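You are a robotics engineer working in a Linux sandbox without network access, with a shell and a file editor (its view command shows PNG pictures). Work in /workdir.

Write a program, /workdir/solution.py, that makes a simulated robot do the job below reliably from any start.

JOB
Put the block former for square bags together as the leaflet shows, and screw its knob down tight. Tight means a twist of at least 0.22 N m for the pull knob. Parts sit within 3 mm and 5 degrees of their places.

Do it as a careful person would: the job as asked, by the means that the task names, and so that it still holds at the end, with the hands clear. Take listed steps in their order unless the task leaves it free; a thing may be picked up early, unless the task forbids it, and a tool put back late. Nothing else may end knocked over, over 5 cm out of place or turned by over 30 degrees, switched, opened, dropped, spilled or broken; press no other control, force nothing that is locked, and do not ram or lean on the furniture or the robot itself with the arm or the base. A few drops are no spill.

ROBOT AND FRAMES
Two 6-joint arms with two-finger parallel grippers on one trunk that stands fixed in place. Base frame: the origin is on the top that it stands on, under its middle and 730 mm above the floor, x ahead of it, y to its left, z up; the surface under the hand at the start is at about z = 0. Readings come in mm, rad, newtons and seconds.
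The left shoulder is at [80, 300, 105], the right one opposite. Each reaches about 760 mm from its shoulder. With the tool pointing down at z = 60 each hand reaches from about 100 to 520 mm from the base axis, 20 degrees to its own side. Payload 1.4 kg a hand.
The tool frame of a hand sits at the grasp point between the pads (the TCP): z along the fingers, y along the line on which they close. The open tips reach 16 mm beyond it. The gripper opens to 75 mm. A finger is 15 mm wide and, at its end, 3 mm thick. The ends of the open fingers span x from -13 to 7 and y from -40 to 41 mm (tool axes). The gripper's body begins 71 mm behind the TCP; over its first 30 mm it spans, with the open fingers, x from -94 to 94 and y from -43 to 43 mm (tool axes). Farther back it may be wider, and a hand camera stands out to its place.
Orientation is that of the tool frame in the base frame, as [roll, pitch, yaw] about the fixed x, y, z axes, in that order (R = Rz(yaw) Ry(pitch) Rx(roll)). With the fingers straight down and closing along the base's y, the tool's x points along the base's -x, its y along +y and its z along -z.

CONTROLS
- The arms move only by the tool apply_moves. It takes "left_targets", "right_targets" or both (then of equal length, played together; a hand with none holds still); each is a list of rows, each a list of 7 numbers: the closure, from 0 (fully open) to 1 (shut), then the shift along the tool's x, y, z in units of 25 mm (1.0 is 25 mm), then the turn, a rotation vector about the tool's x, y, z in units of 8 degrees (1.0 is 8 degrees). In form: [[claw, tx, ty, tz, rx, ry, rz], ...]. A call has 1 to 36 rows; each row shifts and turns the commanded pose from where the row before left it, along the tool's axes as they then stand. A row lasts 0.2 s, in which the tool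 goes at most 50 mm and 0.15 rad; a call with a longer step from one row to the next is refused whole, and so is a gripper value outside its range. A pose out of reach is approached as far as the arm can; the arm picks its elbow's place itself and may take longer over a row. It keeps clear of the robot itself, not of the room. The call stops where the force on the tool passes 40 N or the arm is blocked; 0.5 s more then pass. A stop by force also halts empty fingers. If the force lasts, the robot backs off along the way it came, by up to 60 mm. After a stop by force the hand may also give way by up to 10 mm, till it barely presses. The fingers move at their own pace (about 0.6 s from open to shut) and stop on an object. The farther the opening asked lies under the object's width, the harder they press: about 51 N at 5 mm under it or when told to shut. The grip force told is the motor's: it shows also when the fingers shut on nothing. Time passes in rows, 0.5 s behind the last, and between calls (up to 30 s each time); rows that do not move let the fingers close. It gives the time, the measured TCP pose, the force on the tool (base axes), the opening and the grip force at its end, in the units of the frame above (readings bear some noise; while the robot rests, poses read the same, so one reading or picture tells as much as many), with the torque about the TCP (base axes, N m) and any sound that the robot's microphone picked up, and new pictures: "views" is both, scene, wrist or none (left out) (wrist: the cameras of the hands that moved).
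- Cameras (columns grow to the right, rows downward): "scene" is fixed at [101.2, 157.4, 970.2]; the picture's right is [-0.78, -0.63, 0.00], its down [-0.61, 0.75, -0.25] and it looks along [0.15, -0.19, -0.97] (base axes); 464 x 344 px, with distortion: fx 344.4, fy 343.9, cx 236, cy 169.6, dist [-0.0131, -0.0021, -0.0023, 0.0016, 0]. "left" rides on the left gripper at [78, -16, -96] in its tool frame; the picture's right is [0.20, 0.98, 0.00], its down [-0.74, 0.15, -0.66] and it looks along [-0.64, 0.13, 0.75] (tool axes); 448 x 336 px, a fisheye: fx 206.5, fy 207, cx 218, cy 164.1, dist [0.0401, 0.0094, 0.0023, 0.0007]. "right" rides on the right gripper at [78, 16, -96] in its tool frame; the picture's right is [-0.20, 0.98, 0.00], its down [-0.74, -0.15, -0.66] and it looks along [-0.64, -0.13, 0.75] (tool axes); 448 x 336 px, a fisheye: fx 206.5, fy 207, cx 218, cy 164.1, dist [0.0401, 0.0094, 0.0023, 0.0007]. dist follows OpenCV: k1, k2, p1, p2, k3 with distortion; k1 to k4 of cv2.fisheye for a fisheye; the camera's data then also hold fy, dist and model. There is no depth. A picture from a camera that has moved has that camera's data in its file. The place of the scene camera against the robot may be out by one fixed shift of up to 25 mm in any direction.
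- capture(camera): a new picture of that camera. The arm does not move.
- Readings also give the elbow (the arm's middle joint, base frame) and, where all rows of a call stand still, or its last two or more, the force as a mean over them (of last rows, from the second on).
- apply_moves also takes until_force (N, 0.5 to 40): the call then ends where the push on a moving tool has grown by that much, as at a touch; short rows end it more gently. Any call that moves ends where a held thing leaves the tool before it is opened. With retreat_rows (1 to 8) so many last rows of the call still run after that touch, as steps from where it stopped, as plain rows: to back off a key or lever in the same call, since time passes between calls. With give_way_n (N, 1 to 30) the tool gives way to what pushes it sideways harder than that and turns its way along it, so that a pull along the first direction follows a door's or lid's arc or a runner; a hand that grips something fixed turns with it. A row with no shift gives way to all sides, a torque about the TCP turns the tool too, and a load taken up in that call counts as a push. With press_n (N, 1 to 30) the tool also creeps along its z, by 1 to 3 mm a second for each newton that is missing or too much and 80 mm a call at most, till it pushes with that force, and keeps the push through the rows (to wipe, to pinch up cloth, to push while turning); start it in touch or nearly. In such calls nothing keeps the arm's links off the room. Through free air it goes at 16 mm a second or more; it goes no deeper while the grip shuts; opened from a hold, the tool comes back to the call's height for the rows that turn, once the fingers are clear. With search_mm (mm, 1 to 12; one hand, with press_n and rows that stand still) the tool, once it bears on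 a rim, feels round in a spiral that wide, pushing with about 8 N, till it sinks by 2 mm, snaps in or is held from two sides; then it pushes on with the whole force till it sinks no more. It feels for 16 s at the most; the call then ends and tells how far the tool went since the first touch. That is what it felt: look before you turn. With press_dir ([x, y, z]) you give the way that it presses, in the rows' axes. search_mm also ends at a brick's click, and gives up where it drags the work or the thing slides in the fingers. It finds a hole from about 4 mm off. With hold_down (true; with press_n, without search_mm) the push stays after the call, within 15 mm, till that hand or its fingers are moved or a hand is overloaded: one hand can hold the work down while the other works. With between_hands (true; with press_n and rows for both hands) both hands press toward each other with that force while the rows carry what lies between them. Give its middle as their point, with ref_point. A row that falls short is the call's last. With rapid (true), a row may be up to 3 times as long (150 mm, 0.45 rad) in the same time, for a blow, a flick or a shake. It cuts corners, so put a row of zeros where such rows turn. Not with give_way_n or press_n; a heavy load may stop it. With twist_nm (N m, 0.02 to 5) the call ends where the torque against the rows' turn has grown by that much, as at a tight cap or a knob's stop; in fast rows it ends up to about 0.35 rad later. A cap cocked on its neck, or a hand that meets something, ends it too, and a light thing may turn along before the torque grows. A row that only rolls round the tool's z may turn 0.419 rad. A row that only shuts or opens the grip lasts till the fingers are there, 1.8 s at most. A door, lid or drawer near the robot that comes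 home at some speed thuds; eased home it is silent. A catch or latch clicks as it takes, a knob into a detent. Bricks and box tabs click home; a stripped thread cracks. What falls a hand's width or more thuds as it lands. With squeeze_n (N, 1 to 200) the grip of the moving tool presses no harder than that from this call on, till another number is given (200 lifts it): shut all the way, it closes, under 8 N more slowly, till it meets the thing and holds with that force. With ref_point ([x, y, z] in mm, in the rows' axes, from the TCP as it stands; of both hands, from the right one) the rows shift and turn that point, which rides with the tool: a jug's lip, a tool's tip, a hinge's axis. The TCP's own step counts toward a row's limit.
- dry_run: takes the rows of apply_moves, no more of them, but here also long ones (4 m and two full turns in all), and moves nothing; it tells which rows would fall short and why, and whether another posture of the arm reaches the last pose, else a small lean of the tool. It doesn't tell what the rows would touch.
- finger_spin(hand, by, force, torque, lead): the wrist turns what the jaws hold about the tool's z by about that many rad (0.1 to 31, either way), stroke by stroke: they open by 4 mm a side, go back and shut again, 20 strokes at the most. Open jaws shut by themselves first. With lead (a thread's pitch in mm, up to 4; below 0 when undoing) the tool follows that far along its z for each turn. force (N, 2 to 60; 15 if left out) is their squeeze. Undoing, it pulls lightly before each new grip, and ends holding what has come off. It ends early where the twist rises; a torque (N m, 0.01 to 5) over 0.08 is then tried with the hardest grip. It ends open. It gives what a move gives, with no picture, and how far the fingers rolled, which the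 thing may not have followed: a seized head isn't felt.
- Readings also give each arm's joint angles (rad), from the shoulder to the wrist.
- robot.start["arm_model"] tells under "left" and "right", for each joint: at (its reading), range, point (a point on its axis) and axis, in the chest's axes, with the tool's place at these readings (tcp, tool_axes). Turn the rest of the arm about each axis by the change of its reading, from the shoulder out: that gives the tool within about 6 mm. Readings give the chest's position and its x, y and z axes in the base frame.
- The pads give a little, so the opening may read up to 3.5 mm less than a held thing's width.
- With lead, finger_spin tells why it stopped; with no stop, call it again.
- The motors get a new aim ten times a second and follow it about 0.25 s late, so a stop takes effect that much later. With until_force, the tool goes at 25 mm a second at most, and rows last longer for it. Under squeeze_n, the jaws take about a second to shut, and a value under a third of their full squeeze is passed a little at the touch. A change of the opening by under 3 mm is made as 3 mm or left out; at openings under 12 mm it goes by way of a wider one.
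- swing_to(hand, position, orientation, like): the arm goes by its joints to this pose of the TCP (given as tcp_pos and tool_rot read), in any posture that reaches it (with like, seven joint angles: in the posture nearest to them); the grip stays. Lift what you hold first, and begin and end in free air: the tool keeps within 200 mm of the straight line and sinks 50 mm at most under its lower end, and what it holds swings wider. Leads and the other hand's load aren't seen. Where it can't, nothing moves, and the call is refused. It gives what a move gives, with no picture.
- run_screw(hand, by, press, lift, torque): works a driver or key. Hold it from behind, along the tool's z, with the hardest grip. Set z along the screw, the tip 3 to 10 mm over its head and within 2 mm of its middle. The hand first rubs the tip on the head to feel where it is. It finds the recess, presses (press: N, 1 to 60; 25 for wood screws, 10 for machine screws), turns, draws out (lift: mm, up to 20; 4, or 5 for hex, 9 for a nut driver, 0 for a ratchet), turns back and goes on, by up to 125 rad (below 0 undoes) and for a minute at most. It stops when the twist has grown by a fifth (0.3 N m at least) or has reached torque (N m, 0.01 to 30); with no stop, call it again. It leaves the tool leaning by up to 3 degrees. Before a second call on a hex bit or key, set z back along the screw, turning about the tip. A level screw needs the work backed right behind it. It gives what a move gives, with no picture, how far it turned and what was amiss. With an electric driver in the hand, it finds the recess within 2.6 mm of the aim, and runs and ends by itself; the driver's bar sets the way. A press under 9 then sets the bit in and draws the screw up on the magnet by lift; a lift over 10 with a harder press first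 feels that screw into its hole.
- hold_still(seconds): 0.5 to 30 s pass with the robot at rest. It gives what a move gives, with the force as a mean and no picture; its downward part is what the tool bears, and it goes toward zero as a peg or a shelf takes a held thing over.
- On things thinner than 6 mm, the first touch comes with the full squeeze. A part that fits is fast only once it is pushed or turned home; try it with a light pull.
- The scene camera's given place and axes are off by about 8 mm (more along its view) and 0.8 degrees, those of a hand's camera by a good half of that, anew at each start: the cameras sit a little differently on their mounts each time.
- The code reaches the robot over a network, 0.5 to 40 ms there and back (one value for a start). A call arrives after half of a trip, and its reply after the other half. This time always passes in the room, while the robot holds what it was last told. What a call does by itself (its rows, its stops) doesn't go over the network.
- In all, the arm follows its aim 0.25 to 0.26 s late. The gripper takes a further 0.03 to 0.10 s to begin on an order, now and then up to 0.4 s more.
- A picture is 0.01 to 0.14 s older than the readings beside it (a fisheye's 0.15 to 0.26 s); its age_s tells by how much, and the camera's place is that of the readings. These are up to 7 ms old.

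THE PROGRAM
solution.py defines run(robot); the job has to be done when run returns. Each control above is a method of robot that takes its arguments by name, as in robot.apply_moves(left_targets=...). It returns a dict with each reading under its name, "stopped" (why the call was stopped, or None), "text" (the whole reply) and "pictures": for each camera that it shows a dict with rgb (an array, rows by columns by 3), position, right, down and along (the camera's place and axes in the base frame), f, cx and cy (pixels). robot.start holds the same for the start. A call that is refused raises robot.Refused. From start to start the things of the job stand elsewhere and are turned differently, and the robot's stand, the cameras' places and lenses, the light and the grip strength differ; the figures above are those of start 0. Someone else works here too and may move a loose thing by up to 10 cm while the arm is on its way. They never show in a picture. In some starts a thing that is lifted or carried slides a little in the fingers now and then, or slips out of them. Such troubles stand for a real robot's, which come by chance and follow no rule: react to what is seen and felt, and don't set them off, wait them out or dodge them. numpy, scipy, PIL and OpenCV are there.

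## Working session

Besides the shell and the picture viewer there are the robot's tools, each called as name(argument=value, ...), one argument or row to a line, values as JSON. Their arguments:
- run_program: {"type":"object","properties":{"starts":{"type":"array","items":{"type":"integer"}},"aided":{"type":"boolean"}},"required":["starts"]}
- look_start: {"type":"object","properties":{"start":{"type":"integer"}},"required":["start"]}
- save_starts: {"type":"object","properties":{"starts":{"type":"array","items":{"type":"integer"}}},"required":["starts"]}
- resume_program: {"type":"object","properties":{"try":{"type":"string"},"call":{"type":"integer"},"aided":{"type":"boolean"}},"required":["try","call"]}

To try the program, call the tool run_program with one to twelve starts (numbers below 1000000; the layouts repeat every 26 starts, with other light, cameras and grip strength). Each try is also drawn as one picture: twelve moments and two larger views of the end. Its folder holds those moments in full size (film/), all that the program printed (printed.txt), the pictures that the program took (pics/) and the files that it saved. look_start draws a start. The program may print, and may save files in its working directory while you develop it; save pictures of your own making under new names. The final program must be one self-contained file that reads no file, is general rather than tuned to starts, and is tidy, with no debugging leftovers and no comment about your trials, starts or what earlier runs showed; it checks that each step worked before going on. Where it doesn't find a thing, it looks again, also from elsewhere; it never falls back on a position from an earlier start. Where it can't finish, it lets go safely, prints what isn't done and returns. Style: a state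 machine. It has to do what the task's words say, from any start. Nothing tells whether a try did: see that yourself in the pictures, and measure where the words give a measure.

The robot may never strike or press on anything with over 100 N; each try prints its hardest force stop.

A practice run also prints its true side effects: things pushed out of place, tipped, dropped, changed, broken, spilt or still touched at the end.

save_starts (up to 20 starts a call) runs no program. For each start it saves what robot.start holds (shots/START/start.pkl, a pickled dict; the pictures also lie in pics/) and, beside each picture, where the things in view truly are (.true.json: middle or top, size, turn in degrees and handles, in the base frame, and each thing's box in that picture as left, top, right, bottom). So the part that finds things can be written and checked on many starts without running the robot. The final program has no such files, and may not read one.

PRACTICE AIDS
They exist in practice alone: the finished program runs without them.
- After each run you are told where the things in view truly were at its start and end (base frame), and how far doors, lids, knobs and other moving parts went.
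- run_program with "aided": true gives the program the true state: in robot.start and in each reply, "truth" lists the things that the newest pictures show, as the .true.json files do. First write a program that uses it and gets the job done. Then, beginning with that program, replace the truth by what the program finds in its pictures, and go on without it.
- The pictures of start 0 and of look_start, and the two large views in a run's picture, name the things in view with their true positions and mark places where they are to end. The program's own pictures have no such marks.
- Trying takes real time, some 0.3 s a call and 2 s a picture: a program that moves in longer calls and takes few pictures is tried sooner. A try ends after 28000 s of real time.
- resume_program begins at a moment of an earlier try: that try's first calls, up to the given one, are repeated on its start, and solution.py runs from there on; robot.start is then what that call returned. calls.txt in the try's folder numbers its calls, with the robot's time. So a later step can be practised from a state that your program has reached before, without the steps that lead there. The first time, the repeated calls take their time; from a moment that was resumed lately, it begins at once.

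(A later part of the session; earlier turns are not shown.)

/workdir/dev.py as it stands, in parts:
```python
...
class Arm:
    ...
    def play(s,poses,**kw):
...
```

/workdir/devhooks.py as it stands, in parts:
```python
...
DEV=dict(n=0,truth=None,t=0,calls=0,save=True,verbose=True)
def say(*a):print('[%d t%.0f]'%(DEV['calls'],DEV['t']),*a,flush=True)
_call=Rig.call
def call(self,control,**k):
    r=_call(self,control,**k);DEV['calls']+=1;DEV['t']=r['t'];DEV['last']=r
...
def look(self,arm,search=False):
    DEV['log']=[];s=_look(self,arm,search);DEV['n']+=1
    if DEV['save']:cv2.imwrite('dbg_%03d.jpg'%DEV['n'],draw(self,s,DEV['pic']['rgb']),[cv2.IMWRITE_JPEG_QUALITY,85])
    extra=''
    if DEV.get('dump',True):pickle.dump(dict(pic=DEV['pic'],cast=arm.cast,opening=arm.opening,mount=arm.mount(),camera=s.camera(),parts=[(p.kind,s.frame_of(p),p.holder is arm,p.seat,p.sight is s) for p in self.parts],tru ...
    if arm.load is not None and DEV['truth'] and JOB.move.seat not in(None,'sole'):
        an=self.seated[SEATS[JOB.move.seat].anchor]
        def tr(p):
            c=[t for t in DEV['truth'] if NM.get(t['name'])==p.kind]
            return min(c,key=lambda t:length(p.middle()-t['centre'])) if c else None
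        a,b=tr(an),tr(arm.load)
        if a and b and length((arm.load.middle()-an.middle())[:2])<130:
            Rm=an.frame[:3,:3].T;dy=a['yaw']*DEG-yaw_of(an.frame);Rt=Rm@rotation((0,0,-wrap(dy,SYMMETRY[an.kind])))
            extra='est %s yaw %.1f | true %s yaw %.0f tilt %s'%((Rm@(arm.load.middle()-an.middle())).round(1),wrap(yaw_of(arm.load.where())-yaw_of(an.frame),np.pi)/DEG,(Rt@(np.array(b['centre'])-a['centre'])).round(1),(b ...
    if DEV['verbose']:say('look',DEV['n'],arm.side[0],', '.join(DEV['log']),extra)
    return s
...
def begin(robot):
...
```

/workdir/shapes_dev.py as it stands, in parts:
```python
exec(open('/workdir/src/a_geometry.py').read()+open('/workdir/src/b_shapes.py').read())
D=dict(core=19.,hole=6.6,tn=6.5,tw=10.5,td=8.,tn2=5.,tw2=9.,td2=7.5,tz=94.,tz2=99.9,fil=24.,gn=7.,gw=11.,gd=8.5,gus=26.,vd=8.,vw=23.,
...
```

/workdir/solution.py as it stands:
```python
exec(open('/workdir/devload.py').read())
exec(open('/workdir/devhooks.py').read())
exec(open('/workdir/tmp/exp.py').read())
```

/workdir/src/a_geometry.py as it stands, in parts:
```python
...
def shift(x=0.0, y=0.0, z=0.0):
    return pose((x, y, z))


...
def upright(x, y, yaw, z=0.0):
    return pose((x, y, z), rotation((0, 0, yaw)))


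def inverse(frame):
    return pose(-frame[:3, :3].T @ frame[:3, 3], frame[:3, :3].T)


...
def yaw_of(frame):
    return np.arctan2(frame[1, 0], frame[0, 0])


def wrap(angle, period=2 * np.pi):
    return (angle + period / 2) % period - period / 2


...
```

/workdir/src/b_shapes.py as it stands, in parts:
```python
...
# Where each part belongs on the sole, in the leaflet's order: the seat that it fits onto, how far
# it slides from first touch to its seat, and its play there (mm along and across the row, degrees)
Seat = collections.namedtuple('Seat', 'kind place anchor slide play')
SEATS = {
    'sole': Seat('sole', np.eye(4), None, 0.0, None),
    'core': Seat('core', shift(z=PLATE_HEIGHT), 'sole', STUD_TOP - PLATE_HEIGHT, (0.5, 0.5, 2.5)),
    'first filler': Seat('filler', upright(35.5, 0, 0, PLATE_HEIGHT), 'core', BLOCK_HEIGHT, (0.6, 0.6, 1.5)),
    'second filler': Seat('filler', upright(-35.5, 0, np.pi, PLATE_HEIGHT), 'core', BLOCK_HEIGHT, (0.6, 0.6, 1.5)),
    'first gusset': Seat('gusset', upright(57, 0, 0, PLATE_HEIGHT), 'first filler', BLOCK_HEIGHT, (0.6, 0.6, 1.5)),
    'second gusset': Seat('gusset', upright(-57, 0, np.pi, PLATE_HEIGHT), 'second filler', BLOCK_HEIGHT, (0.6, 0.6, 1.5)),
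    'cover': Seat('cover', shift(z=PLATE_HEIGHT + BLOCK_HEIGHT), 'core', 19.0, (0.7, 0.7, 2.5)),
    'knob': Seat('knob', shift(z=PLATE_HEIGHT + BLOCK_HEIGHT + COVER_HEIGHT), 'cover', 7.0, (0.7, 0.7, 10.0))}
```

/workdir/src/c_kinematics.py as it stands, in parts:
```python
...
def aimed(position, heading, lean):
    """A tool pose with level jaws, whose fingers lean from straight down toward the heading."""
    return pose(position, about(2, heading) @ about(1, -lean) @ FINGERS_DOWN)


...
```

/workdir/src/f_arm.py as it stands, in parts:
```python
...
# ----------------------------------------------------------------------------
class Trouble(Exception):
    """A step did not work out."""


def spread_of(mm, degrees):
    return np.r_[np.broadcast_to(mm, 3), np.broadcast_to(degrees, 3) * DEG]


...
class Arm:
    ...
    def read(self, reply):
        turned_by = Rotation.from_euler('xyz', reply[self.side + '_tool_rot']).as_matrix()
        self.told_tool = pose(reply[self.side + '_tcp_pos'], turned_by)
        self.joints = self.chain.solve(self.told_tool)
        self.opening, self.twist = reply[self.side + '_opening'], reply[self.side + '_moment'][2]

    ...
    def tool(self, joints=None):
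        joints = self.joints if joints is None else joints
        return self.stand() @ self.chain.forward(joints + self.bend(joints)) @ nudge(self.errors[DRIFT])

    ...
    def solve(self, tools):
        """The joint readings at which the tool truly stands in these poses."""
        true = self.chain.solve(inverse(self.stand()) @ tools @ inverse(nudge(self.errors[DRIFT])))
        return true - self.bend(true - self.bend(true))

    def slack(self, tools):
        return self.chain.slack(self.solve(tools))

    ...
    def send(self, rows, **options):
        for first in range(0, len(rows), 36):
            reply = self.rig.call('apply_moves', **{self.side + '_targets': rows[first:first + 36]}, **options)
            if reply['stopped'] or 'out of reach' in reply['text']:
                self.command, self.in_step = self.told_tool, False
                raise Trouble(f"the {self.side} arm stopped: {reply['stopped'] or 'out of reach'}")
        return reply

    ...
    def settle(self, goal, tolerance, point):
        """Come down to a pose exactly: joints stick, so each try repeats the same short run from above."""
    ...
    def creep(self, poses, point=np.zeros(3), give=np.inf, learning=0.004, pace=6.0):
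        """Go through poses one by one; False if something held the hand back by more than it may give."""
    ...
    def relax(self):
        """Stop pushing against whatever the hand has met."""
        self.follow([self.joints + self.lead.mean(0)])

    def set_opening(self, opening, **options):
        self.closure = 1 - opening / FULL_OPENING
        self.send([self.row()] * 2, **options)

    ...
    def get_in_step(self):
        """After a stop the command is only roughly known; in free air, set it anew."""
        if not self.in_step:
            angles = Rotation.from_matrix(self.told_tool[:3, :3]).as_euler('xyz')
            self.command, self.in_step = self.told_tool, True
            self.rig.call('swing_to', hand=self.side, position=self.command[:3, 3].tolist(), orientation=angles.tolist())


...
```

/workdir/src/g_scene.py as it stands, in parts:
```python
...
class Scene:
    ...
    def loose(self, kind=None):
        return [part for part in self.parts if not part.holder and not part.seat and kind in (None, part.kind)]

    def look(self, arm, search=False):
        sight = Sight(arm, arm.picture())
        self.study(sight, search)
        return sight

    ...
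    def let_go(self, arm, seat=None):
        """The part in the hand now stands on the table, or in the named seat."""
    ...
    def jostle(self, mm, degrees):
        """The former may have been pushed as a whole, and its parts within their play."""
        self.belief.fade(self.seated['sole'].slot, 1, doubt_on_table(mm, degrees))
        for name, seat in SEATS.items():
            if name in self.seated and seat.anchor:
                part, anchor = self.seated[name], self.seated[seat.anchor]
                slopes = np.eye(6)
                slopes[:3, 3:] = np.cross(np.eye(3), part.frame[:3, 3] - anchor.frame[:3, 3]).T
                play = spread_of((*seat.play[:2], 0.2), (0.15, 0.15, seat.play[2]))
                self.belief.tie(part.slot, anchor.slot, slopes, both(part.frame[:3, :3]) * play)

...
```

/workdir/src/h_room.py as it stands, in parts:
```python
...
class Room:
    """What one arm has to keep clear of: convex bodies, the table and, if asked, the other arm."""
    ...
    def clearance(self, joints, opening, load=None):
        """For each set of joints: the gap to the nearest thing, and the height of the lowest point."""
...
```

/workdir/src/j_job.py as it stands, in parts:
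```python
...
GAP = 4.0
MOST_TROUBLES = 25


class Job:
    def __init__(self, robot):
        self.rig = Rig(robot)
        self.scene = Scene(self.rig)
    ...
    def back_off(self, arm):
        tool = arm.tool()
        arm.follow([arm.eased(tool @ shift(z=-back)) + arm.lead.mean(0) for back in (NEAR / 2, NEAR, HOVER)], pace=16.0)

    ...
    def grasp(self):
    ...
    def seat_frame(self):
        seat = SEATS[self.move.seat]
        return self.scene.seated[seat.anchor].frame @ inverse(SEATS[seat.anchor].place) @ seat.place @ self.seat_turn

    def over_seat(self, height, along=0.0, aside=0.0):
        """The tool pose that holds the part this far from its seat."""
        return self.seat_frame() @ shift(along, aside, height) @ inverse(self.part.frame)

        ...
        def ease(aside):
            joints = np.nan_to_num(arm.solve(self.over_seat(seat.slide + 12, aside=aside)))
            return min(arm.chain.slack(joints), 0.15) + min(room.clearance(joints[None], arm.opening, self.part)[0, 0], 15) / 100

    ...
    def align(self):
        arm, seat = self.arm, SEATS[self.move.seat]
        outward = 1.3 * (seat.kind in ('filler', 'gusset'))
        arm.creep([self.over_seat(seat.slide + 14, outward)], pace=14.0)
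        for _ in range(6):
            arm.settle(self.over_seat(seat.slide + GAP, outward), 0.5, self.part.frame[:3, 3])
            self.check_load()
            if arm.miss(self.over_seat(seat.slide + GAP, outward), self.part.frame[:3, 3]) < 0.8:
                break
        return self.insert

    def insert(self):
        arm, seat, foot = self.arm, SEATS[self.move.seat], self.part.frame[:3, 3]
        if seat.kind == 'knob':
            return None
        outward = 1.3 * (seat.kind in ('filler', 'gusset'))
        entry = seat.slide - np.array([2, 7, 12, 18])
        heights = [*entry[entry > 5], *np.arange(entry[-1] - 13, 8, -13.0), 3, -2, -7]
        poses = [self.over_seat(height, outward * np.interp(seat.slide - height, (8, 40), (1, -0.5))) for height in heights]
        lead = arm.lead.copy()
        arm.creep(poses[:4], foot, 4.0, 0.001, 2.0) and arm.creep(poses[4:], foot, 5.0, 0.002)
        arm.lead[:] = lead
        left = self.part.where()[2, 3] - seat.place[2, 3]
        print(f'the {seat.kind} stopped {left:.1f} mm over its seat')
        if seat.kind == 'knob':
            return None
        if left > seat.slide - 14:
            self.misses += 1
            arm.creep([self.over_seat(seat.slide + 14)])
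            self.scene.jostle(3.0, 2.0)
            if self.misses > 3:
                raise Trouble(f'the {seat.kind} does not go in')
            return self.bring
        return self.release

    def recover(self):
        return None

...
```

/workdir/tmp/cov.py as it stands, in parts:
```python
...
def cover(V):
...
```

```bash
cd /workdir && python - <<'EOF'
s=open('src/f_arm.py').read()
s=s.replace('''class Trouble(Exception):
    """A step did not work out."""
''','''class Trouble(Exception):
    """A step did not work out."""


class Stopped(Trouble):
    """The robot ended a move early."""
''')
s=s.replace('''raise Trouble(f"the {self.side} arm stopped''','''raise Stopped(f"the {self.side} arm stopped''')
open('src/f_arm.py','w').write(s)

s=open('src/b_shapes.py').read()
s=s.replace("and its play there (mm along and across the row, degrees)","and its play there (mm along, across and up; degrees)")
s=s.replace("(0.5, 0.5, 2.5)","(0.5, 0.5, 0.2, 2.5)").replace("(0.6, 0.6, 1.5)","(0.6, 0.6, 0.2, 1.5)").replace("(0.7, 0.7, 2.5)","(0.7, 0.7, 0.2, 2.5)").replace("(0.7, 0.7, 10.0)","(0.7, 0.7, 3.0, 10.0)")
open('src/b_shapes.py','w').write(s)
s=open('src/g_scene.py').read()
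s=s.replace("spread_of((*seat.play[:2], 0.2), (0.15, 0.15, seat.play[2]))","spread_of(seat.play[:3], (0.15, 0.15, seat.play[3]))")
open('src/g_scene.py','w').write(s)

s=open('src/j_job.py').read()
s=s.replace("""        if seat.kind == 'knob':
            return None
""","")
s=s.replace("""                break
        return self.insert
""","""                break
        return self.start_thread if seat.kind == 'knob' else self.insert
""")
s=s.replace("""MOST_TROUBLES = 25
""","""MOST_TROUBLES = 25
THREAD_PITCH = 1.25
KNOB_GRIP, KNOB_OPENING = aimed((0, 0, 25), 0.0, 16 * DEG), 56.0
# N m: what the wrist reads while the knob runs free, and the twist beyond that which is aimed for
IDLE_TWIST, TIGHT_TWIST = 0.12, 0.42
""")
s=s.replace("""    def recover(self):""","""    # Screwing the knob down
    def on_knob(self, angle, height=None):
        \"\"\"The tool pose that holds the knob, turned by this angle about the stud.\"\"\"
        height = max(SEATS['knob'].slide - 0.5 - THREAD_PITCH * self.wound / (2 * np.pi), 0) if height is None else height
        return self.seat_frame() @ upright(0, 0, angle, height) @ self.grip

    def swing(self):
        \"\"\"The angles of the longest clockwise stroke that the arm can make with ease.\"\"\"
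        angles = np.arange(360, -360, -6) * DEG
        joints = np.nan_to_num(self.arm.solve(np.array([self.on_knob(angle) for angle in angles])))
        gaps = Room(self.scene, self.arm, self.scene.loose()).clearance(joints, KNOB_OPENING)[:, 0]
        able = (self.arm.chain.slack(joints) > 0.09) & (gaps > 10)
        runs = [angles[run] for run in np.split(np.arange(len(able)), np.flatnonzero(np.diff(able)) + 1) if able[run[0]]]
        if not runs:
            raise Trouble('the knob cannot be turned where the former stands')
        run = min(runs, key=lambda run: abs(run.mean()))
        spare = max(len(run) - 24, 0) // 2
        return run[spare:len(run) - spare]

    def start_thread(self):
        \"\"\"Set the knob on the stud and turn it; if the thread has taken, it holds against a light pull.\"\"\"
        arm, top = self.arm, SEATS['knob'].slide
        self.grip, self.wound = inverse(self.part.frame), 0.0
        arm.creep([self.on_knob(0, top + gap) for gap in (2, -1, -3)], learning=0.001, pace=2.0)
        angles = np.linspace(0, min(self.swing()[-1], -20 * DEG), 12)
        arm.sweep([self.on_knob(angle, top - 1) for angle in angles], push=4.0)
        arm.relax()
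        before = arm.tool()
        arm.creep([shift(z=7) @ before], learning=0.0)
        if arm.tool()[2, 3] - before[2, 3] > 4.0:
            return self.try_again
        arm.creep([before], learning=0.0)
        self.let_knob_go()
        self.scene.let_go(arm, 'knob')
        self.grip, self.wound, self.misses = KNOB_GRIP, -angles[-1], 0
        self.angle = yaw_of(inverse(self.on_knob(0)) @ arm.tool() @ inverse(KNOB_GRIP) @ KNOB_GRIP)
        return self.wind

    def let_knob_go(self):
        self.arm.relax()
        self.arm.set_opening(KNOB_OPENING)
        self.arm.get_in_step()

    def grip_knob(self, angle):
        \"\"\"Swing the open jaws back round the knob, see where the former now stands, and shut them.\"\"\"
        arm = self.arm
        now = yaw_of(inverse(self.seat_frame()) @ arm.tool() @ inverse(self.grip))
        now = angle - (angle - now + 1) % (2 * np.pi) + 1
        arm.sweep([shift(z=2) @ self.on_knob(each) for each in np.linspace(now, angle, 14)])
        self.scene.jostle(2.0, 3.0)
        if self.scene.look(arm) is not self.scene.seated['cover'].sight:
            raise Trouble('the former is not seen under the hand')
        arm.settle(self.on_knob(angle), 1.5, np.zeros(3))
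        arm.set_opening(0.0)
        if abs(arm.opening - self.move.grasp.width) > 3:
            raise Trouble('the jaws did not shut on the knob')

    def wind(self):
        \"\"\"One stroke of the knob; the twist rises when it comes down on the cover.\"\"\"
        angles = self.swing()
        self.grip_knob(angles[0])
        try:
            self.arm.sweep([self.on_knob(angle) for angle in angles], push=3.0, twist_nm=0.16)
            snug = self.arm.twist > IDLE_TWIST + 0.14
        except Stopped:
            snug = True
        self.wound += abs(wrap(angles[0] - yaw_of(inverse(self.seat_frame()) @ self.arm.tool() @ inverse(self.grip))))
        self.let_knob_go()
        if self.wound > 2 * np.pi * (SEATS['knob'].slide / THREAD_PITCH + 3):
            raise Trouble('the knob turns without coming down')
        return self.tighten if snug else self.wind

    def tighten(self):
        \"\"\"Bearing down keeps the former from turning along until the twist is high enough.\"\"\"
        arm, angles = self.arm, self.swing()
        angle, push = angles[len(angles) // 3], 10.0
        self.grip_knob(angle)
        for _ in range(12):
            arm.sweep([self.on_knob(angle - step * DEG) for step in range(4)], push)
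            angle -= 3 * DEG
            if arm.twist > IDLE_TWIST + TIGHT_TWIST:
                break
            push = min(push + 2.5, 25.0)
        twist = arm.twist - IDLE_TWIST
        self.let_knob_go()
        if twist < TIGHT_TWIST:
            return self.wind
        print(f'the knob is tight, with a twist of {twist:.2f} N m')
        self.back_off(arm)
        return self.finish

    def try_again(self):
        seat = SEATS[self.move.seat]
        self.misses += 1
        self.arm.creep([shift(z=10) @ self.arm.tool()])
        self.scene.jostle(3.0, 2.0)
        if self.misses > 3:
            raise Trouble(f'the {seat.kind} does not go in')
        return self.bring

    def recover(self):""")
s=s.replace("        self.angle = yaw_of(inverse(self.on_knob(0)) @ arm.tool() @ inverse(KNOB_GRIP) @ KNOB_GRIP)\n","")
s=s.replace("""        if left > seat.slide - 14:
            self.misses += 1
            arm.creep([self.over_seat(seat.slide + 14)])
            self.scene.jostle(3.0, 2.0)
            if self.misses > 3:
                raise Trouble(f'the {seat.kind} does not go in')
            return self.bring
        return self.release
""","""        return self.try_again if left > seat.slide - 14 else self.release
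""")
open('src/j_job.py','w').write(s)
EOF
cat > tmp/exp.py <<'EOF'
def tell(job,tag,pic=True):
    arm=job.arm;r=DEV['last'] if 'last' in DEV else None
    s=''
    if r:s='F %s M %s op %.1f'%(r[arm.side+'_force'],r[arm.side+'_moment'],arm.opening)
    if pic:
        t=job.rig.robot.capture(camera='scene').get('truth') or [];DEV['calls']+=1
        s+=' | '+' '.join('%s %g,%g,%g y%g t%g'%(x['name'].split()[-1][:3],*x['centre'],x['yaw'],x['tilt']) for x in t if x['name'] in('pull knob','former sole'))
    say(tag,s)
_sweep=Arm.sweep
def sweep(self,poses,push=0.0,**k):
    try:_sweep(self,poses,push,**k)
    finally:
        if push:tell(JOB,'sweep %.0f wound %.0f'%(push,JOB.wound/DEG))
Arm.sweep=sweep
def run(robot):
    job,state=begin(robot);DEV['verbose']=False
    job.run(job.start_thread if state.__name__=='insert' else state)
    say('real %.0f s'%(time.time()-_T0));print(' '*2000)
EOF
```

```text
(no output)
```

resume_program(
  try="016_start1",
  call=372,
  aided=true,
)

```text
start 1: the program ran to its end; ended at 960 s after 148 calls; force stops 0; side effects: none; picture: runs/021_start1/film.png
truly, at the start (base frame, mm): former sole middle [173.0, 105.0, 63.0], turned 174.0 degrees; core block middle [401.0, 120.0, 50.0], turned 24.0 degrees; filler block middle [403.0, 223.0, 50.0], turned 172.0 degrees; gusset block middle [279.0, -47.0, 50.0], turned 28.0 degrees; filler block middle [319.0, -398.0, 50.0], turned 147.0 degrees; gusset block middle [477.0, -175.0, 50.0], turned -38.0 degrees; cover plate middle [140.0, -147.0, 6.0], turned 70.0 degrees; pull knob middle [174.0, 189.0, 18.0], turned 37.0 degrees; banded white bag stack middle [660.0, 510.0, 19.0], turned 2.0 degrees; leaflet middle [649.0, -30.0, 133.0], turned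 -91.0 degrees
truly, at the end (base frame, mm): former sole middle [177.0, 41.0, 63.0], turned 77.0 degrees; core block middle [178.0, 41.0, 56.0], turned -103.0 degrees; filler block middle [186.0, 75.0, 56.0], turned 77.0 degrees; gusset block middle [165.0, -15.0, 56.0], turned -102.0 degrees; filler block middle [170.0, 6.0, 56.0], turned -102.0 degrees; gusset block middle [190.0, 96.0, 56.0], turned 77.0 degrees; cover plate middle [178.0, 41.0, 112.0], turned -103.0 degrees; pull knob middle [177.0, 41.0, 135.0], turned -177.0 degrees
| sol 177,41,63 y77 t0 kno 177,41,135 y-169 t0
[513 t953] sweep 22 wound 1856 F [-1.8, -2.0, 18.9] M [0.0, -0.09, 0.54] op 36.8 | sol 177,41,63 y77 t0 kno 177,41,135 y-171 t0
[515 t954] sweep 25 wound 1856 F [-2.4, -0.8, 20.4] M [0.02, -0.18, 0.54] op 36.8 | sol 177,41,63 y77 t0 kno 177,41,135 y-174 t0
[517 t956] sweep 25 wound 1856 F [-2.9, -0.8, 21.0] M [0.09, -0.24, 0.64] op 36.8 | sol 177,41,63 y77 t0 kno 177,41,135 y-177 t0
the knob is tight, with a twist of 0.52 N m
[520 t960] real 482 s
```

```bash
cd /workdir && cat runs/021_start1/printed.txt | cut -c1-260 | grep -v '^\s*$'; ls runs/021_start1 | grep job; sed -n '370,376p' runs/021_start1/calls.txt
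```

```text
[377 t640] sweep 4 wound 0 F [-2.6, 3.6, -0.3] M [-0.18, 0.18, 0.09] op 36.8 | sol 172,45,63 y90 t0 kno 171,45,142 y-133 t0
[388 t664] sweep 3 wound 36 F [-2.3, 3.5, -3.3] M [-0.24, -0.2, 0.04] op 36.9 | sol 172,44,63 y90 t0 kno 173,44,142 y100 t0
[397 t686] sweep 3 wound 162 F [-3.1, 3.2, -0.4] M [-0.23, -0.01, 0.1] op 36.8 | sol 172,44,63 y89 t0 kno 172,44,141 y-33 t0
[405 t706] sweep 3 wound 295 F [-3.3, 4.6, -0.5] M [-0.01, -0.01, 0.09] op 36.9 | sol 173,44,63 y88 t0 kno 173,44,141 y-170 t0
[413 t726] sweep 3 wound 432 F [-2.4, 5.4, 0.3] M [0.01, 0.06, 0.12] op 37.0 | sol 173,44,63 y88 t0 kno 173,44,140 y52 t0
[421 t748] sweep 3 wound 570 F [-2.6, 2.7, -0.5] M [-0.18, -0.18, 0.1] op 36.9 | sol 174,44,63 y87 t0 kno 174,43,140 y-93 t0
[429 t770] sweep 3 wound 714 F [-4.0, 5.7, -0.5] M [-0.22, -0.26, 0.11] op 36.8 | sol 173,43,63 y86 t0 kno 173,43,139 y128 t0
[437 t791] sweep 3 wound 853 F [-3.1, 4.4, -0.4] M [-0.32, -0.14, 0.09] op 36.4 | sol 174,43,63 y86 t0 kno 174,43,139 y-10 t0
[445 t812] sweep 3 wound 991 F [-2.8, 3.6, 0.9] M [0.08, 0.06, 0.1] op 36.9 | sol 173,43,63 y84 t0 kno 173,43,138 y-154 t0
[453 t834] sweep 3 wound 1135 F [-2.5, 4.5, -1.7] M [-0.13, -0.16, 0.05] op 36.9 | sol 173,42,63 y84 t0 kno 173,42,137 y61 t0
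[461 t854] sweep 3 wound 1279 F [-2.1, 4.3, -2.7] M [0.07, 0.05, 0.09] op 36.4 | sol 174,42,63 y84 t0 kno 173,42,137 y-77 t0
[469 t874] sweep 3 wound 1417 F [-3.0, 5.5, -1.4] M [-0.29, 0.06, 0.13] op 36.8 | sol 174,41,63 y83 t0 kno 174,41,137 y145 t0
[477 t895] sweep 3 wound 1555 F [-1.8, 3.8, 0.4] M [-0.07, 0.04, 0.0] op 36.9 | sol 175,41,63 y83 t0 kno 174,41,136 y6 t0
[485 t916] sweep 3 wound 1694 F [-2.6, 4.4, -3.6] M [-0.25, -0.09, 0.11] op 36.9 | sol 176,40,63 y81 t0 kno 176,40,136 y-132 t0
[492 t932] REPLY apply_moves stopped in row 6 (left hand): the torque grew by the amount asked; the commanded pose is now the measured one ['stopped in row 6 (left hand): the torque grew by the amount asked; the commanded pose is now the measured one']
[493 t932] sweep 3 wound 1832 F [0.2, 1.6, -0.3] M [-0.16, 0.05, -0.25] op 36.9 | sol 176,41,63 y77 t0 kno 176,41,136 y-156 t0
[503 t946] sweep 10 wound 1856 F [-0.3, -1.1, 7.9] M [0.04, -0.12, 0.32] op 36.8 | sol 177,41,63 y77 t0 kno 177,41,135 y-158 t0
[505 t948] sweep 12 wound 1856 F [-1.1, -0.6, 9.7] M [0.02, -0.12, 0.28] op 36.8 | sol 177,41,63 y77 t0 kno 177,41,135 y-161 t0
[507 t949] sweep 15 wound 1856 F [-1.7, -2.1, 12.5] M [0.08, -0.08, 0.43] op 36.8 | sol 177,41,63 y77 t0 kno 177,41,135 y-164 t0
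[509 t950] sweep 18 wound 1856 F [-2.9, 0.8, 13.0] M [0.06, -0.09, 0.45] op 36.8 | sol 177,41,63 y77 t0 kno 177,41,135 y-166 t0
[511 t952] sweep 20 wound 1856 F [-0.8, -1.3, 18.5] M [0.03, -0.07, 0.45] op 36.8 | sol 177,41,63 y77 t0 kno 177,41,135 y-169 t0
[513 t953] sweep 22 wound 1856 F [-1.8, -2.0, 18.9] M [0.0, -0.09, 0.54] op 36.8 | sol 177,41,63 y77 t0 kno 177,41,135 y-171 t0
[515 t954] sweep 25 wound 1856 F [-2.4, -0.8, 20.4] M [0.02, -0.18, 0.54] op 36.8 | sol 177,41,63 y77 t0 kno 177,41,135 y-174 t0
[517 t956] sweep 25 wound 1856 F [-2.9, -0.8, 21.0] M [0.09, -0.24, 0.64] op 36.8 | sol 177,41,63 y77 t0 kno 177,41,135 y-177 t0
the knob is tight, with a twist of 0.52 N m
[520 t960] real 482 s
job_372_001_start_thread.pkl
job_382_002_wind.pkl
job_390_003_wind.pkl
job_399_004_wind.pkl
job_407_005_wind.pkl
job_415_006_wind.pkl
job_423_007_wind.pkl
job_431_008_wind.pkl
job_439_009_wind.pkl
job_447_010_wind.pkl
job_455_011_wind.pkl
job_463_012_wind.pkl
job_471_013_wind.pkl
job_479_014_wind.pkl
job_487_015_wind.pkl
job_496_016_tighten.pkl
job_520_017_finish.pkl
370 629.7 s apply_moves
371 631.6 s apply_moves
372 632.3 s apply_moves
373 633.9 s apply_moves
374 635.3 s apply_moves
375 636.4 s apply_moves
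376 639.6 s apply_moves
```

```bash
cd /workdir && echo "021_start1 496" > tmp/resume.txt && cp tmp/exp.py tmp/exp_knob.py && cat >> tmp/exp.py <<'EOF'
def run(robot):
    job,state=begin(robot);DEV['verbose']=False
    arm,angles=job.arm,job.swing();angle,push=angles[len(angles)//5],12.0
    job.grip_knob(angle)
    for _ in range(18):
        arm.sweep([job.on_knob(angle-step*DEG) for step in range(6)],push);angle-=5*DEG;push=min(push+4,38)
    say('real %.0f s'%(time.time()-_T0));print(' '*2000)
EOF
```

```text
(no output)
```

resume_program(
  try="021_start1",
  call=496,
  aided=true,
)

```text
start 1: the program ran to its end; ended at 974 s after 40 calls; force stops 0; side effects: bf knob is still touched; picture: runs/022_start1/film.png
truly, at the start (base frame, mm): former sole middle [173.0, 105.0, 63.0], turned 174.0 degrees; core block middle [401.0, 120.0, 50.0], turned 24.0 degrees; filler block middle [403.0, 223.0, 50.0], turned 172.0 degrees; gusset block middle [279.0, -47.0, 50.0], turned 28.0 degrees; filler block middle [319.0, -398.0, 50.0], turned 147.0 degrees; gusset block middle [477.0, -175.0, 50.0], turned -38.0 degrees; cover plate middle [140.0, -147.0, 6.0], turned 70.0 degrees; pull knob middle [174.0, 189.0, 18.0], turned 37.0 degrees; banded white bag stack middle [660.0, 510.0, 19.0], turned 2.0 degrees; leaflet middle [649.0, -30.0, 133.0], turned -91.0 degrees
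truly, at the end (base frame, mm): former sole middle [181.0, 36.0, 63.0], turned 39.0 degrees; core block middle [181.0, 36.0, 56.0], turned -141.0 degrees; filler block middle [208.0, 58.0, 56.0], turned 39.0 degrees; gusset block middle [136.0, -1.0, 56.0], turned -140.0 degrees; filler block middle [153.0, 13.0, 56.0], turned -140.0 degrees; gusset block middle [225.0, 71.0, 56.0], turned 39.0 degrees; cover plate middle [181.0, 36.0, 112.0], turned -141.0 degrees; pull knob middle [181.0, 36.0, 135.0], turned 122.0 degrees
 F [-2.1, 1.6, 27.3] M [-0.18, 0.04, 1.08] op 36.8 | sol 181,38,63 y52 t0 kno 181,38,135 y137 t0
[532 t970] sweep 38 wound 1856 F [-2.4, 1.8, 26.2] M [-0.2, -0.02, 1.06] op 36.8 | sol 181,37,63 y48 t0 kno 181,37,135 y133 t0
[534 t972] sweep 38 wound 1856 F [-3.5, 1.1, 27.2] M [-0.16, 0.0, 1.1] op 36.8 | sol 181,37,63 y43 t0 kno 181,37,135 y128 t0
[536 t974] sweep 38 wound 1856 F [-1.9, 0.6, 25.6] M [-0.18, -0.04, 0.98] op 36.8 | sol 181,36,63 y39 t0 kno 181,36,135 y122 t0
[536 t974] real 527 s
```

```bash
cd /workdir && cat runs/022_start1/printed.txt | cut -c1-260 | grep -v '^\s*$'
```

```text
[502 t944] sweep 12 wound 1856 F [0.2, 0.2, 8.3] M [-0.24, 0.03, 0.32] op 36.9 | sol 177,42,63 y77 t0 kno 177,42,135 y-160 t0
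[504 t946] sweep 16 wound 1856 F [0.1, -1.1, 12.8] M [-0.13, -0.04, 0.37] op 36.9 | sol 178,42,63 y77 t0 kno 178,42,135 y-164 t0
[506 t948] sweep 20 wound 1856 F [-0.9, -1.0, 17.6] M [-0.1, 0.02, 0.51] op 36.9 | sol 178,42,63 y77 t0 kno 177,42,135 y-169 t0
[508 t949] sweep 24 wound 1856 F [-1.2, -1.3, 20.9] M [0.04, -0.16, 0.6] op 36.9 | sol 178,42,63 y77 t0 kno 178,42,135 y-173 t0
[510 t951] sweep 28 wound 1856 F [-2.9, -2.1, 23.1] M [0.22, -0.18, 0.7] op 36.9 | sol 178,42,63 y77 t0 kno 178,42,135 y-178 t0
[512 t953] sweep 32 wound 1856 F [-1.4, -2.3, 26.8] M [0.24, -0.25, 0.79] op 36.9 | sol 178,42,63 y77 t0 kno 178,42,135 y178 t0
[514 t955] sweep 36 wound 1856 F [-1.5, -2.8, 30.0] M [0.22, -0.36, 0.84] op 36.9 | sol 178,42,63 y76 t0 kno 178,42,135 y174 t0
[516 t956] sweep 38 wound 1856 F [-2.9, -2.1, 30.0] M [0.06, -0.43, 1.03] op 36.9 | sol 178,42,63 y76 t0 kno 178,42,135 y170 t0
[518 t958] sweep 38 wound 1856 F [-2.1, -1.3, 30.3] M [0.05, -0.46, 1.07] op 36.9 | sol 178,42,63 y75 t0 kno 178,42,135 y166 t0
[520 t960] sweep 38 wound 1856 F [-2.9, 0.3, 29.4] M [0.01, -0.3, 1.13] op 36.9 | sol 179,42,63 y72 t0 kno 180,42,135 y162 t0
[522 t962] sweep 38 wound 1856 F [-2.2, 0.1, 28.9] M [-0.08, -0.25, 1.1] op 36.8 | sol 180,42,63 y68 t0 kno 180,42,135 y157 t0
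[524 t963] sweep 38 wound 1856 F [-2.2, 1.9, 27.5] M [-0.22, -0.1, 1.06] op 36.8 | sol 180,41,63 y64 t0 kno 180,41,135 y152 t0
[526 t965] sweep 38 wound 1856 F [-3.9, 2.1, 26.8] M [-0.24, -0.34, 1.12] op 36.8 | sol 180,41,63 y60 t0 kno 180,41,135 y147 t0
[528 t967] sweep 38 wound 1856 F [-3.0, 1.6, 26.8] M [-0.2, -0.02, 1.09] op 36.8 | sol 180,40,63 y56 t0 kno 180,40,135 y142 t0
[530 t968] sweep 38 wound 1856 F [-2.1, 1.6, 27.3] M [-0.18, 0.04, 1.08] op 36.8 | sol 181,38,63 y52 t0 kno 181,38,135 y137 t0
[532 t970] sweep 38 wound 1856 F [-2.4, 1.8, 26.2] M [-0.2, -0.02, 1.06] op 36.8 | sol 181,37,63 y48 t0 kno 181,37,135 y133 t0
[534 t972] sweep 38 wound 1856 F [-3.5, 1.1, 27.2] M [-0.16, 0.0, 1.1] op 36.8 | sol 181,37,63 y43 t0 kno 181,37,135 y128 t0
[536 t974] sweep 38 wound 1856 F [-1.9, 0.6, 25.6] M [-0.18, -0.04, 0.98] op 36.8 | sol 181,36,63 y39 t0 kno 181,36,135 y122 t0
[536 t974] real 527 s
```

```bash
cd /workdir && python - <<'EOF'
s=open('devhooks.py').read()
s=s.replace("def say(*a):print('[%d t%.0f]'%(DEV['calls'],DEV['t']),*a,flush=True)","""def say(*a):
    with open('log.txt','a') as f:builtins.print('[%d t%.0f]'%(DEV['calls'],DEV['t']),*a,file=f)
def print(*a):say('>>',*a)""")
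s=s.replace("""say('real %.0f s'%(time.time()-_T0));print(' '*2000)""","""say('real %.0f s cpu %.0f'%(time.time()-_T0,time.process_time()))""")
s=s.replace("if DEV.get('dump',True):","if DEV.get('dump',True) and JOB.move:")
open('devhooks.py','w').write(s)
EOF
cat > tmp/exp.py <<'EOF'
def wind(self):return None
Job.wind=wind
EOF
df -h /workdir | tail -1; du -sh runs/016_start1 runs
```

```text
/dev/vda        252G  2.4G   79G   3% /
71M	runs/016_start1
887M	runs
```

run_program(
  starts=[29,30,32,35,37,38,39,40,41,42,43,44],
  aided=true,
)

```text
start 29: the program ran to its end; ended at 684 s after 418 calls; force stops 0; side effects: none; picture: runs/023_start29/film.png
truly, at the start (base frame, mm): former sole middle [254.0, 3.0, 63.0], turned -18.0 degrees; core block middle [398.0, -4.0, 50.0], turned -68.0 degrees; filler block middle [342.0, 177.0, 50.0], turned -178.0 degrees; gusset block middle [132.0, 117.0, 50.0], turned 110.0 degrees; filler block middle [465.0, -77.0, 50.0], turned -86.0 degrees; gusset block middle [118.0, -27.0, 50.0], turned 120.0 degrees; cover plate middle [357.0, -166.0, 6.0], turned 167.0 degrees; pull knob middle [363.0, 88.0, 18.0], turned 10.0 degrees; leaflet middle [637.0, 156.0, 133.0], turned -94.0 degrees; banded white bag stack middle [660.0, 610.0, 19.0], turned 2.0 degrees
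truly, at the end (base frame, mm): former sole middle [252.0, -4.0, 63.0], turned -76.0 degrees; core block middle [252.0, -4.0, 56.0], turned -76.0 degrees; filler block middle [243.0, 31.0, 56.0], turned 104.0 degrees; gusset block middle [238.0, 52.0, 56.0], turned 104.0 degrees; filler block middle [261.0, -38.0, 56.0], turned -76.0 degrees; gusset block middle [267.0, -59.0, 56.0], turned -75.0 degrees; cover plate middle [252.0, -4.0, 112.0], turned -75.0 degrees; pull knob middle [252.0, -4.0, 142.0], turned 4.0 degrees; leaflet middle [637.0, 156.0, 133.0], turned -94.0 degrees

start 30: the program ran to its end; ended at 733 s after 428 calls; force stops 0; side effects: none; picture: runs/023_start30/film.png
truly, at the start (base frame, mm): former sole middle [307.0, -340.0, 63.0], turned -62.0 degrees; core block middle [557.0, -250.0, 50.0], turned 105.0 degrees; filler block middle [308.0, -59.0, 50.0], turned -49.0 degrees; gusset block middle [279.0, 73.0, 50.0], turned -15.0 degrees; filler block middle [568.0, -370.0, 50.0], turned -119.0 degrees; gusset block middle [371.0, -480.0, 50.0], turned -103.0 degrees; cover plate middle [344.0, -180.0, 6.0], turned -34.0 degrees; pull knob middle [175.0, -6.0, 18.0], turned -175.0 degrees; banded white bag stack middle [247.0, 474.0, 19.0], turned 47.0 degrees; leaflet middle [617.0, 82.0, 133.0], turned -43.0 degrees
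truly, at the end (base frame, mm): former sole middle [175.0, -67.0, 63.0], turned 90.0 degrees; core block middle [176.0, -66.0, 56.0], turned -90.0 degrees; filler block middle [176.0, -30.0, 56.0], turned 90.0 degrees; gusset block middle [176.0, -122.0, 56.0], turned -90.0 degrees; filler block middle [176.0, -101.0, 56.0], turned -90.0 degrees; gusset block middle [176.0, -8.0, 56.0], turned 90.0 degrees; cover plate middle [175.0, -66.0, 112.0], turned 91.0 degrees; pull knob middle [175.0, -67.0, 142.0], turned -27.0 degrees; banded white bag stack middle [247.0, 474.0, 19.0], turned 47.0 degrees

start 32: the program ran to its end; ended at 645 s after 402 calls; force stops 0; side effects: none; picture: runs/023_start32/film.png
truly, at the start (base frame, mm): former sole middle [276.0, 100.0, 63.0], turned -83.0 degrees; core block middle [219.0, 271.0, 50.0], turned 22.0 degrees; filler block middle [478.0, 319.0, 50.0], turned -157.0 degrees; gusset block middle [380.0, 10.0, 50.0], turned 9.0 degrees; filler block middle [291.0, -207.0, 50.0], turned -86.0 degrees; gusset block middle [361.0, -324.0, 50.0], turned -7.0 degrees; cover plate middle [180.0, -85.0, 6.0], turned -131.0 degrees; pull knob middle [204.0, 92.0, 18.0], turned -8.0 degrees; banded white bag stack middle [660.0, 510.0, 19.0], turned 2.0 degrees; leaflet middle [653.0, -20.0, 133.0], turned -89.0 degrees
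truly, at the end (base frame, mm): former sole middle [177.0, -75.0, 63.0], turned -88.0 degrees; core block middle [177.0, -75.0, 56.0], turned -88.0 degrees; filler block middle [176.0, -41.0, 56.0], turned 92.0 degrees; gusset block middle [380.0, 10.0, 50.0], turned 9.0 degrees; filler block middle [179.0, -110.0, 56.0], turned -88.0 degrees; gusset block middle [274.0, 38.0, 13.0], turned -10.0 degrees; cover plate middle [240.0, -335.0, 6.0], turned -119.0 degrees; pull knob middle [204.0, 92.0, 18.0], turned -8.0 degrees; leaflet middle [653.0, -20.0, 133.0], turned -89.0 degrees

start 35: the program ran to its end; ended at 122 s after 55 calls; force stops 0; side effects: none; picture: runs/023_start35/film.png
truly, at the start (base frame, mm): former sole middle [225.0, -62.0, 63.0], turned -135.0 degrees; core block middle [484.0, -51.0, 50.0], turned 151.0 degrees; filler block middle [467.0, 209.0, 50.0], turned 36.0 degrees; gusset block middle [170.0, -210.0, 50.0], turned 179.0 degrees; filler block middle [276.0, -182.0, 50.0], turned -83.0 degrees; gusset block middle [321.0, -369.0, 50.0], turned 93.0 degrees; cover plate middle [391.0, -184.0, 6.0], turned -55.0 degrees; pull knob middle [381.0, 38.0, 18.0], turned 141.0 degrees; leaflet middle [652.0, -202.0, 133.0], turned -95.0 degrees; banded white bag stack middle [660.0, 410.0, 19.0], turned 2.0 degrees
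truly, at the end (base frame, mm): former sole middle [214.0, -14.0, 63.0], turned -112.0 degrees; core block middle [484.0, -51.0, 50.0], turned 151.0 degrees; filler block middle [467.0, 209.0, 50.0], turned 36.0 degrees; gusset block middle [170.0, -210.0, 50.0], turned 179.0 degrees; filler block middle [276.0, -182.0, 50.0], turned -83.0 degrees; gusset block middle [321.0, -369.0, 50.0], turned 93.0 degrees; cover plate middle [391.0, -184.0, 6.0], turned -55.0 degrees; pull knob middle [381.0, 38.0, 18.0], turned 141.0 degrees

start 37: the program ran to its end; ended at 841 s after 486 calls; force stops 0; side effects: none; picture: runs/023_start37/film.png
truly, at the start (base frame, mm): former sole middle [309.0, 120.0, 63.0], turned 24.0 degrees; core block middle [259.0, 245.0, 50.0], turned -177.0 degrees; filler block middle [350.0, 259.0, 50.0], turned -50.0 degrees; gusset block middle [430.0, 12.0, 50.0], turned -45.0 degrees; filler block middle [523.0, -271.0, 50.0], turned -45.0 degrees; gusset block middle [336.0, 19.0, 50.0], turned 10.0 degrees; cover plate middle [146.0, -135.0, 6.0], turned 164.0 degrees; pull knob middle [160.0, 315.0, 18.0], turned 104.0 degrees; leaflet middle [625.0, 25.0, 133.0], turned -88.0 degrees; banded white bag stack middle [660.0, 610.0, 19.0], turned 2.0 degrees
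truly, at the end (base frame, mm): former sole middle [192.0, 44.0, 63.0], turned -76.0 degrees; core block middle [192.0, 43.0, 56.0], turned 104.0 degrees; gusset block middle [206.0, -13.0, 56.0], turned -76.0 degrees; filler block middle [183.0, 77.0, 56.0], turned 105.0 degrees; gusset block middle [177.0, 97.0, 56.0], turned 105.0 degrees; cover plate middle [192.0, 44.0, 112.0], turned 105.0 degrees; pull knob middle [192.0, 44.0, 142.0], turned -118.0 degrees; leaflet middle [625.0, 25.0, 133.0], turned -88.0 degrees

start 38: the program ran to its end; ended at 82 s after 38 calls; force stops 0; side effects: none; picture: runs/023_start38/film.png
truly, at the start (base frame, mm): former sole middle [332.0, 498.0, 63.0], turned 119.0 degrees; core block middle [338.0, 153.0, 50.0], turned 17.0 degrees; filler block middle [538.0, 319.0, 50.0], turned 16.0 degrees; gusset block middle [373.0, 239.0, 50.0], turned -52.0 degrees; filler block middle [254.0, 48.0, 50.0], turned -129.0 degrees; gusset block middle [428.0, 116.0, 50.0], turned -172.0 degrees; cover plate middle [232.0, 304.0, 6.0], turned 110.0 degrees; pull knob middle [421.0, 307.0, 18.0], turned 83.0 degrees; leaflet middle [609.0, 39.0, 133.0], turned -131.0 degrees
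truly, at the end (base frame, mm): former sole middle [332.0, 498.0, 63.0], turned 119.0 degrees; core block middle [338.0, 153.0, 50.0], turned 17.0 degrees; filler block middle [538.0, 319.0, 50.0], turned 16.0 degrees; gusset block middle [373.0, 239.0, 50.0], turned -52.0 degrees; filler block middle [254.0, 48.0, 50.0], turned -129.0 degrees; gusset block middle [428.0, 116.0, 50.0], turned -172.0 degrees; cover plate middle [232.0, 304.0, 6.0], turned 110.0 degrees; pull knob middle [421.0, 307.0, 18.0], turned 83.0 degrees

start 39: the program ran to its end; ended at 640 s after 396 calls; force stops 0; side effects: none; picture: runs/023_start39/film.png
truly, at the start (base frame, mm): former sole middle [224.0, 202.0, 63.0], turned -9.0 degrees; core block middle [229.0, 64.0, 50.0], turned 8.0 degrees; filler block middle [227.0, -70.0, 50.0], turned 60.0 degrees; gusset block middle [309.0, 352.0, 50.0], turned 0.0 degrees; filler block middle [324.0, 13.0, 50.0], turned -16.0 degrees; gusset block middle [207.0, -225.0, 50.0], turned 83.0 degrees; cover plate middle [396.0, -210.0, 6.0], turned -142.0 degrees; pull knob middle [454.0, 173.0, 18.0], turned 53.0 degrees; leaflet middle [653.0, -45.0, 133.0], turned -93.0 degrees; banded white bag stack middle [660.0, 510.0, 19.0], turned 2.0 degrees
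truly, at the end (base frame, mm): former sole middle [173.0, 72.0, 63.0], turned -91.0 degrees; core block middle [174.0, 72.0, 56.0], turned -91.0 degrees; filler block middle [174.0, 108.0, 56.0], turned 90.0 degrees; gusset block middle [173.0, 16.0, 56.0], turned -91.0 degrees; filler block middle [173.0, 37.0, 56.0], turned -91.0 degrees; gusset block middle [174.0, 129.0, 56.0], turned 90.0 degrees; cover plate middle [174.0, 72.0, 112.0], turned -90.0 degrees; pull knob middle [173.0, 72.0, 142.0], turned -87.0 degrees

start 40: the program ran to its end; ended at 753 s after 436 calls; force stops 0; side effects: none; picture: runs/023_start40/film.png
truly, at the start (base frame, mm): former sole middle [461.0, 54.0, 63.0], turned 147.0 degrees; core block middle [180.0, 87.0, 50.0], turned -122.0 degrees; filler block middle [319.0, 144.0, 50.0], turned 142.0 degrees; gusset block middle [315.0, 341.0, 50.0], turned -117.0 degrees; filler block middle [201.0, -15.0, 50.0], turned 45.0 degrees; gusset block middle [198.0, -145.0, 50.0], turned 153.0 degrees; cover plate middle [319.0, -147.0, 6.0], turned 43.0 degrees; pull knob middle [531.0, 214.0, 18.0], turned 10.0 degrees; leaflet middle [482.0, -241.0, 133.0], turned -134.0 degrees
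truly, at the end (base frame, mm): former sole middle [332.0, 29.0, 63.0], turned 45.0 degrees; core block middle [332.0, 28.0, 56.0], turned -136.0 degrees; filler block middle [306.0, 4.0, 56.0], turned -137.0 degrees; gusset block middle [374.0, 66.0, 56.0], turned 43.0 degrees; filler block middle [358.0, 52.0, 56.0], turned 43.0 degrees; gusset block middle [290.0, -11.0, 56.0], turned -138.0 degrees; cover plate middle [332.0, 29.0, 112.0], turned 45.0 degrees; pull knob middle [332.0, 29.0, 142.0], turned -127.0 degrees; leaflet middle [482.0, -241.0, 133.0], turned -134.0 degrees

start 41: the program ran to its end; ended at 625 s after 371 calls; force stops 0; side effects: none; picture: runs/023_start41/film.png
truly, at the start (base frame, mm): former sole middle [393.0, 11.0, 63.0], turned -53.0 degrees; core block middle [220.0, 221.0, 50.0], turned -160.0 degrees; filler block middle [362.0, 155.0, 50.0], turned 90.0 degrees; gusset block middle [283.0, 72.0, 50.0], turned 6.0 degrees; filler block middle [259.0, -192.0, 50.0], turned 166.0 degrees; gusset block middle [220.0, -56.0, 50.0], turned 16.0 degrees; cover plate middle [399.0, -174.0, 6.0], turned 81.0 degrees; pull knob middle [327.0, 227.0, 18.0], turned 77.0 degrees; leaflet middle [594.0, 53.0, 133.0], turned -87.0 degrees; banded white bag stack middle [610.0, 560.0, 19.0], turned 2.0 degrees
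truly, at the end (base frame, mm): former sole middle [155.0, 73.0, 63.0], turned -74.0 degrees; core block middle [155.0, 73.0, 56.0], turned 112.0 degrees; filler block middle [141.0, 106.0, 56.0], turned 113.0 degrees; gusset block middle [176.0, 19.0, 56.0], turned -68.0 degrees; filler block middle [168.0, 40.0, 56.0], turned -68.0 degrees; gusset block middle [133.0, 126.0, 56.0], turned 113.0 degrees; cover plate middle [155.0, 73.0, 112.0], turned 111.0 degrees; pull knob middle [155.0, 73.0, 142.0], turned -113.0 degrees; leaflet middle [594.0, 53.0, 133.0], turned -87.0 degrees

start 42: the program ran to its end; ended at 539 s after 321 calls; force stops 0; side effects: none; picture: runs/023_start42/film.png
truly, at the start (base frame, mm): former sole middle [545.0, 316.0, 63.0], turned 36.0 degrees; core block middle [485.0, 432.0, 50.0], turned 74.0 degrees; filler block middle [281.0, 232.0, 50.0], turned 32.0 degrees; gusset block middle [398.0, 287.0, 50.0], turned 102.0 degrees; filler block middle [364.0, -24.0, 50.0], turned 107.0 degrees; gusset block middle [275.0, 112.0, 50.0], turned 80.0 degrees; cover plate middle [111.0, -159.0, 6.0], turned -64.0 degrees; pull knob middle [470.0, -27.0, 18.0], turned -45.0 degrees; leaflet middle [597.0, -132.0, 133.0], turned -133.0 degrees
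truly, at the end (base frame, mm): former sole middle [210.0, -53.0, 63.0], turned -75.0 degrees; core block middle [210.0, -53.0, 56.0], turned -75.0 degrees; filler block middle [219.0, -88.0, 56.0], turned -75.0 degrees; gusset block middle [225.0, -109.0, 56.0], turned -75.0 degrees; filler block middle [202.0, -19.0, 56.0], turned 105.0 degrees; gusset block middle [196.0, 1.0, 56.0], turned 105.0 degrees; cover plate middle [111.0, -159.0, 6.0], turned -64.0 degrees; pull knob middle [470.0, -27.0, 18.0], turned -45.0 degrees

start 43: the program ran to its end; ended at 608 s after 364 calls; force stops 0; side effects: none; picture: runs/023_start43/film.png
truly, at the start (base frame, mm): former sole middle [466.0, 254.0, 63.0], turned 25.0 degrees; core block middle [307.0, 192.0, 50.0], turned 180.0 degrees; filler block middle [581.0, 317.0, 50.0], turned 112.0 degrees; gusset block middle [485.0, 85.0, 50.0], turned 41.0 degrees; filler block middle [385.0, 122.0, 50.0], turned 135.0 degrees; gusset block middle [128.0, -38.0, 50.0], turned -108.0 degrees; cover plate middle [142.0, 56.0, 6.0], turned -46.0 degrees; pull knob middle [399.0, 356.0, 18.0], turned 113.0 degrees; leaflet middle [598.0, -34.0, 133.0], turned -139.0 degrees
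truly, at the end (base frame, mm): former sole middle [284.0, 45.0, 63.0], turned -59.0 degrees; core block middle [284.0, 45.0, 56.0], turned 121.0 degrees; filler block middle [303.0, 14.0, 56.0], turned -59.0 degrees; gusset block middle [256.0, 93.0, 56.0], turned 121.0 degrees; filler block middle [267.0, 75.0, 56.0], turned 121.0 degrees; gusset block middle [314.0, -5.0, 56.0], turned -59.0 degrees; cover plate middle [193.0, -25.0, 6.0], turned -64.0 degrees; pull knob middle [399.0, 356.0, 18.0], turned 113.0 degrees; leaflet middle [598.0, -34.0, 133.0], turned -139.0 degrees

start 44: the program ran to its end; ended at 759 s after 436 calls; force stops 0; side effects: none; picture: runs/023_start44/film.png
truly, at the start (base frame, mm): former sole middle [185.0, 40.0, 63.0], turned -103.0 degrees; core block middle [283.0, 173.0, 50.0], turned 82.0 degrees; filler block middle [436.0, 235.0, 50.0], turned -133.0 degrees; gusset block middle [299.0, 351.0, 50.0], turned 158.0 degrees; filler block middle [303.0, 82.0, 50.0], turned -48.0 degrees; gusset block middle [437.0, 89.0, 50.0], turned -19.0 degrees; cover plate middle [406.0, -38.0, 6.0], turned 102.0 degrees; pull knob middle [170.0, 268.0, 18.0], turned 98.0 degrees; leaflet middle [636.0, 202.0, 133.0], turned -97.0 degrees
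truly, at the end (base frame, mm): former sole middle [232.0, -83.0, 63.0], turned -62.0 degrees; core block middle [232.0, -84.0, 56.0], turned 117.0 degrees; filler block middle [216.0, -52.0, 56.0], turned 117.0 degrees; filler block middle [249.0, -116.0, 56.0], turned -63.0 degrees; gusset block middle [259.0, -135.0, 56.0], turned -63.0 degrees; cover plate middle [232.0, -83.0, 112.0], turned 117.0 degrees; pull knob middle [170.0, 268.0, 18.0], turned 98.0 degrees
```

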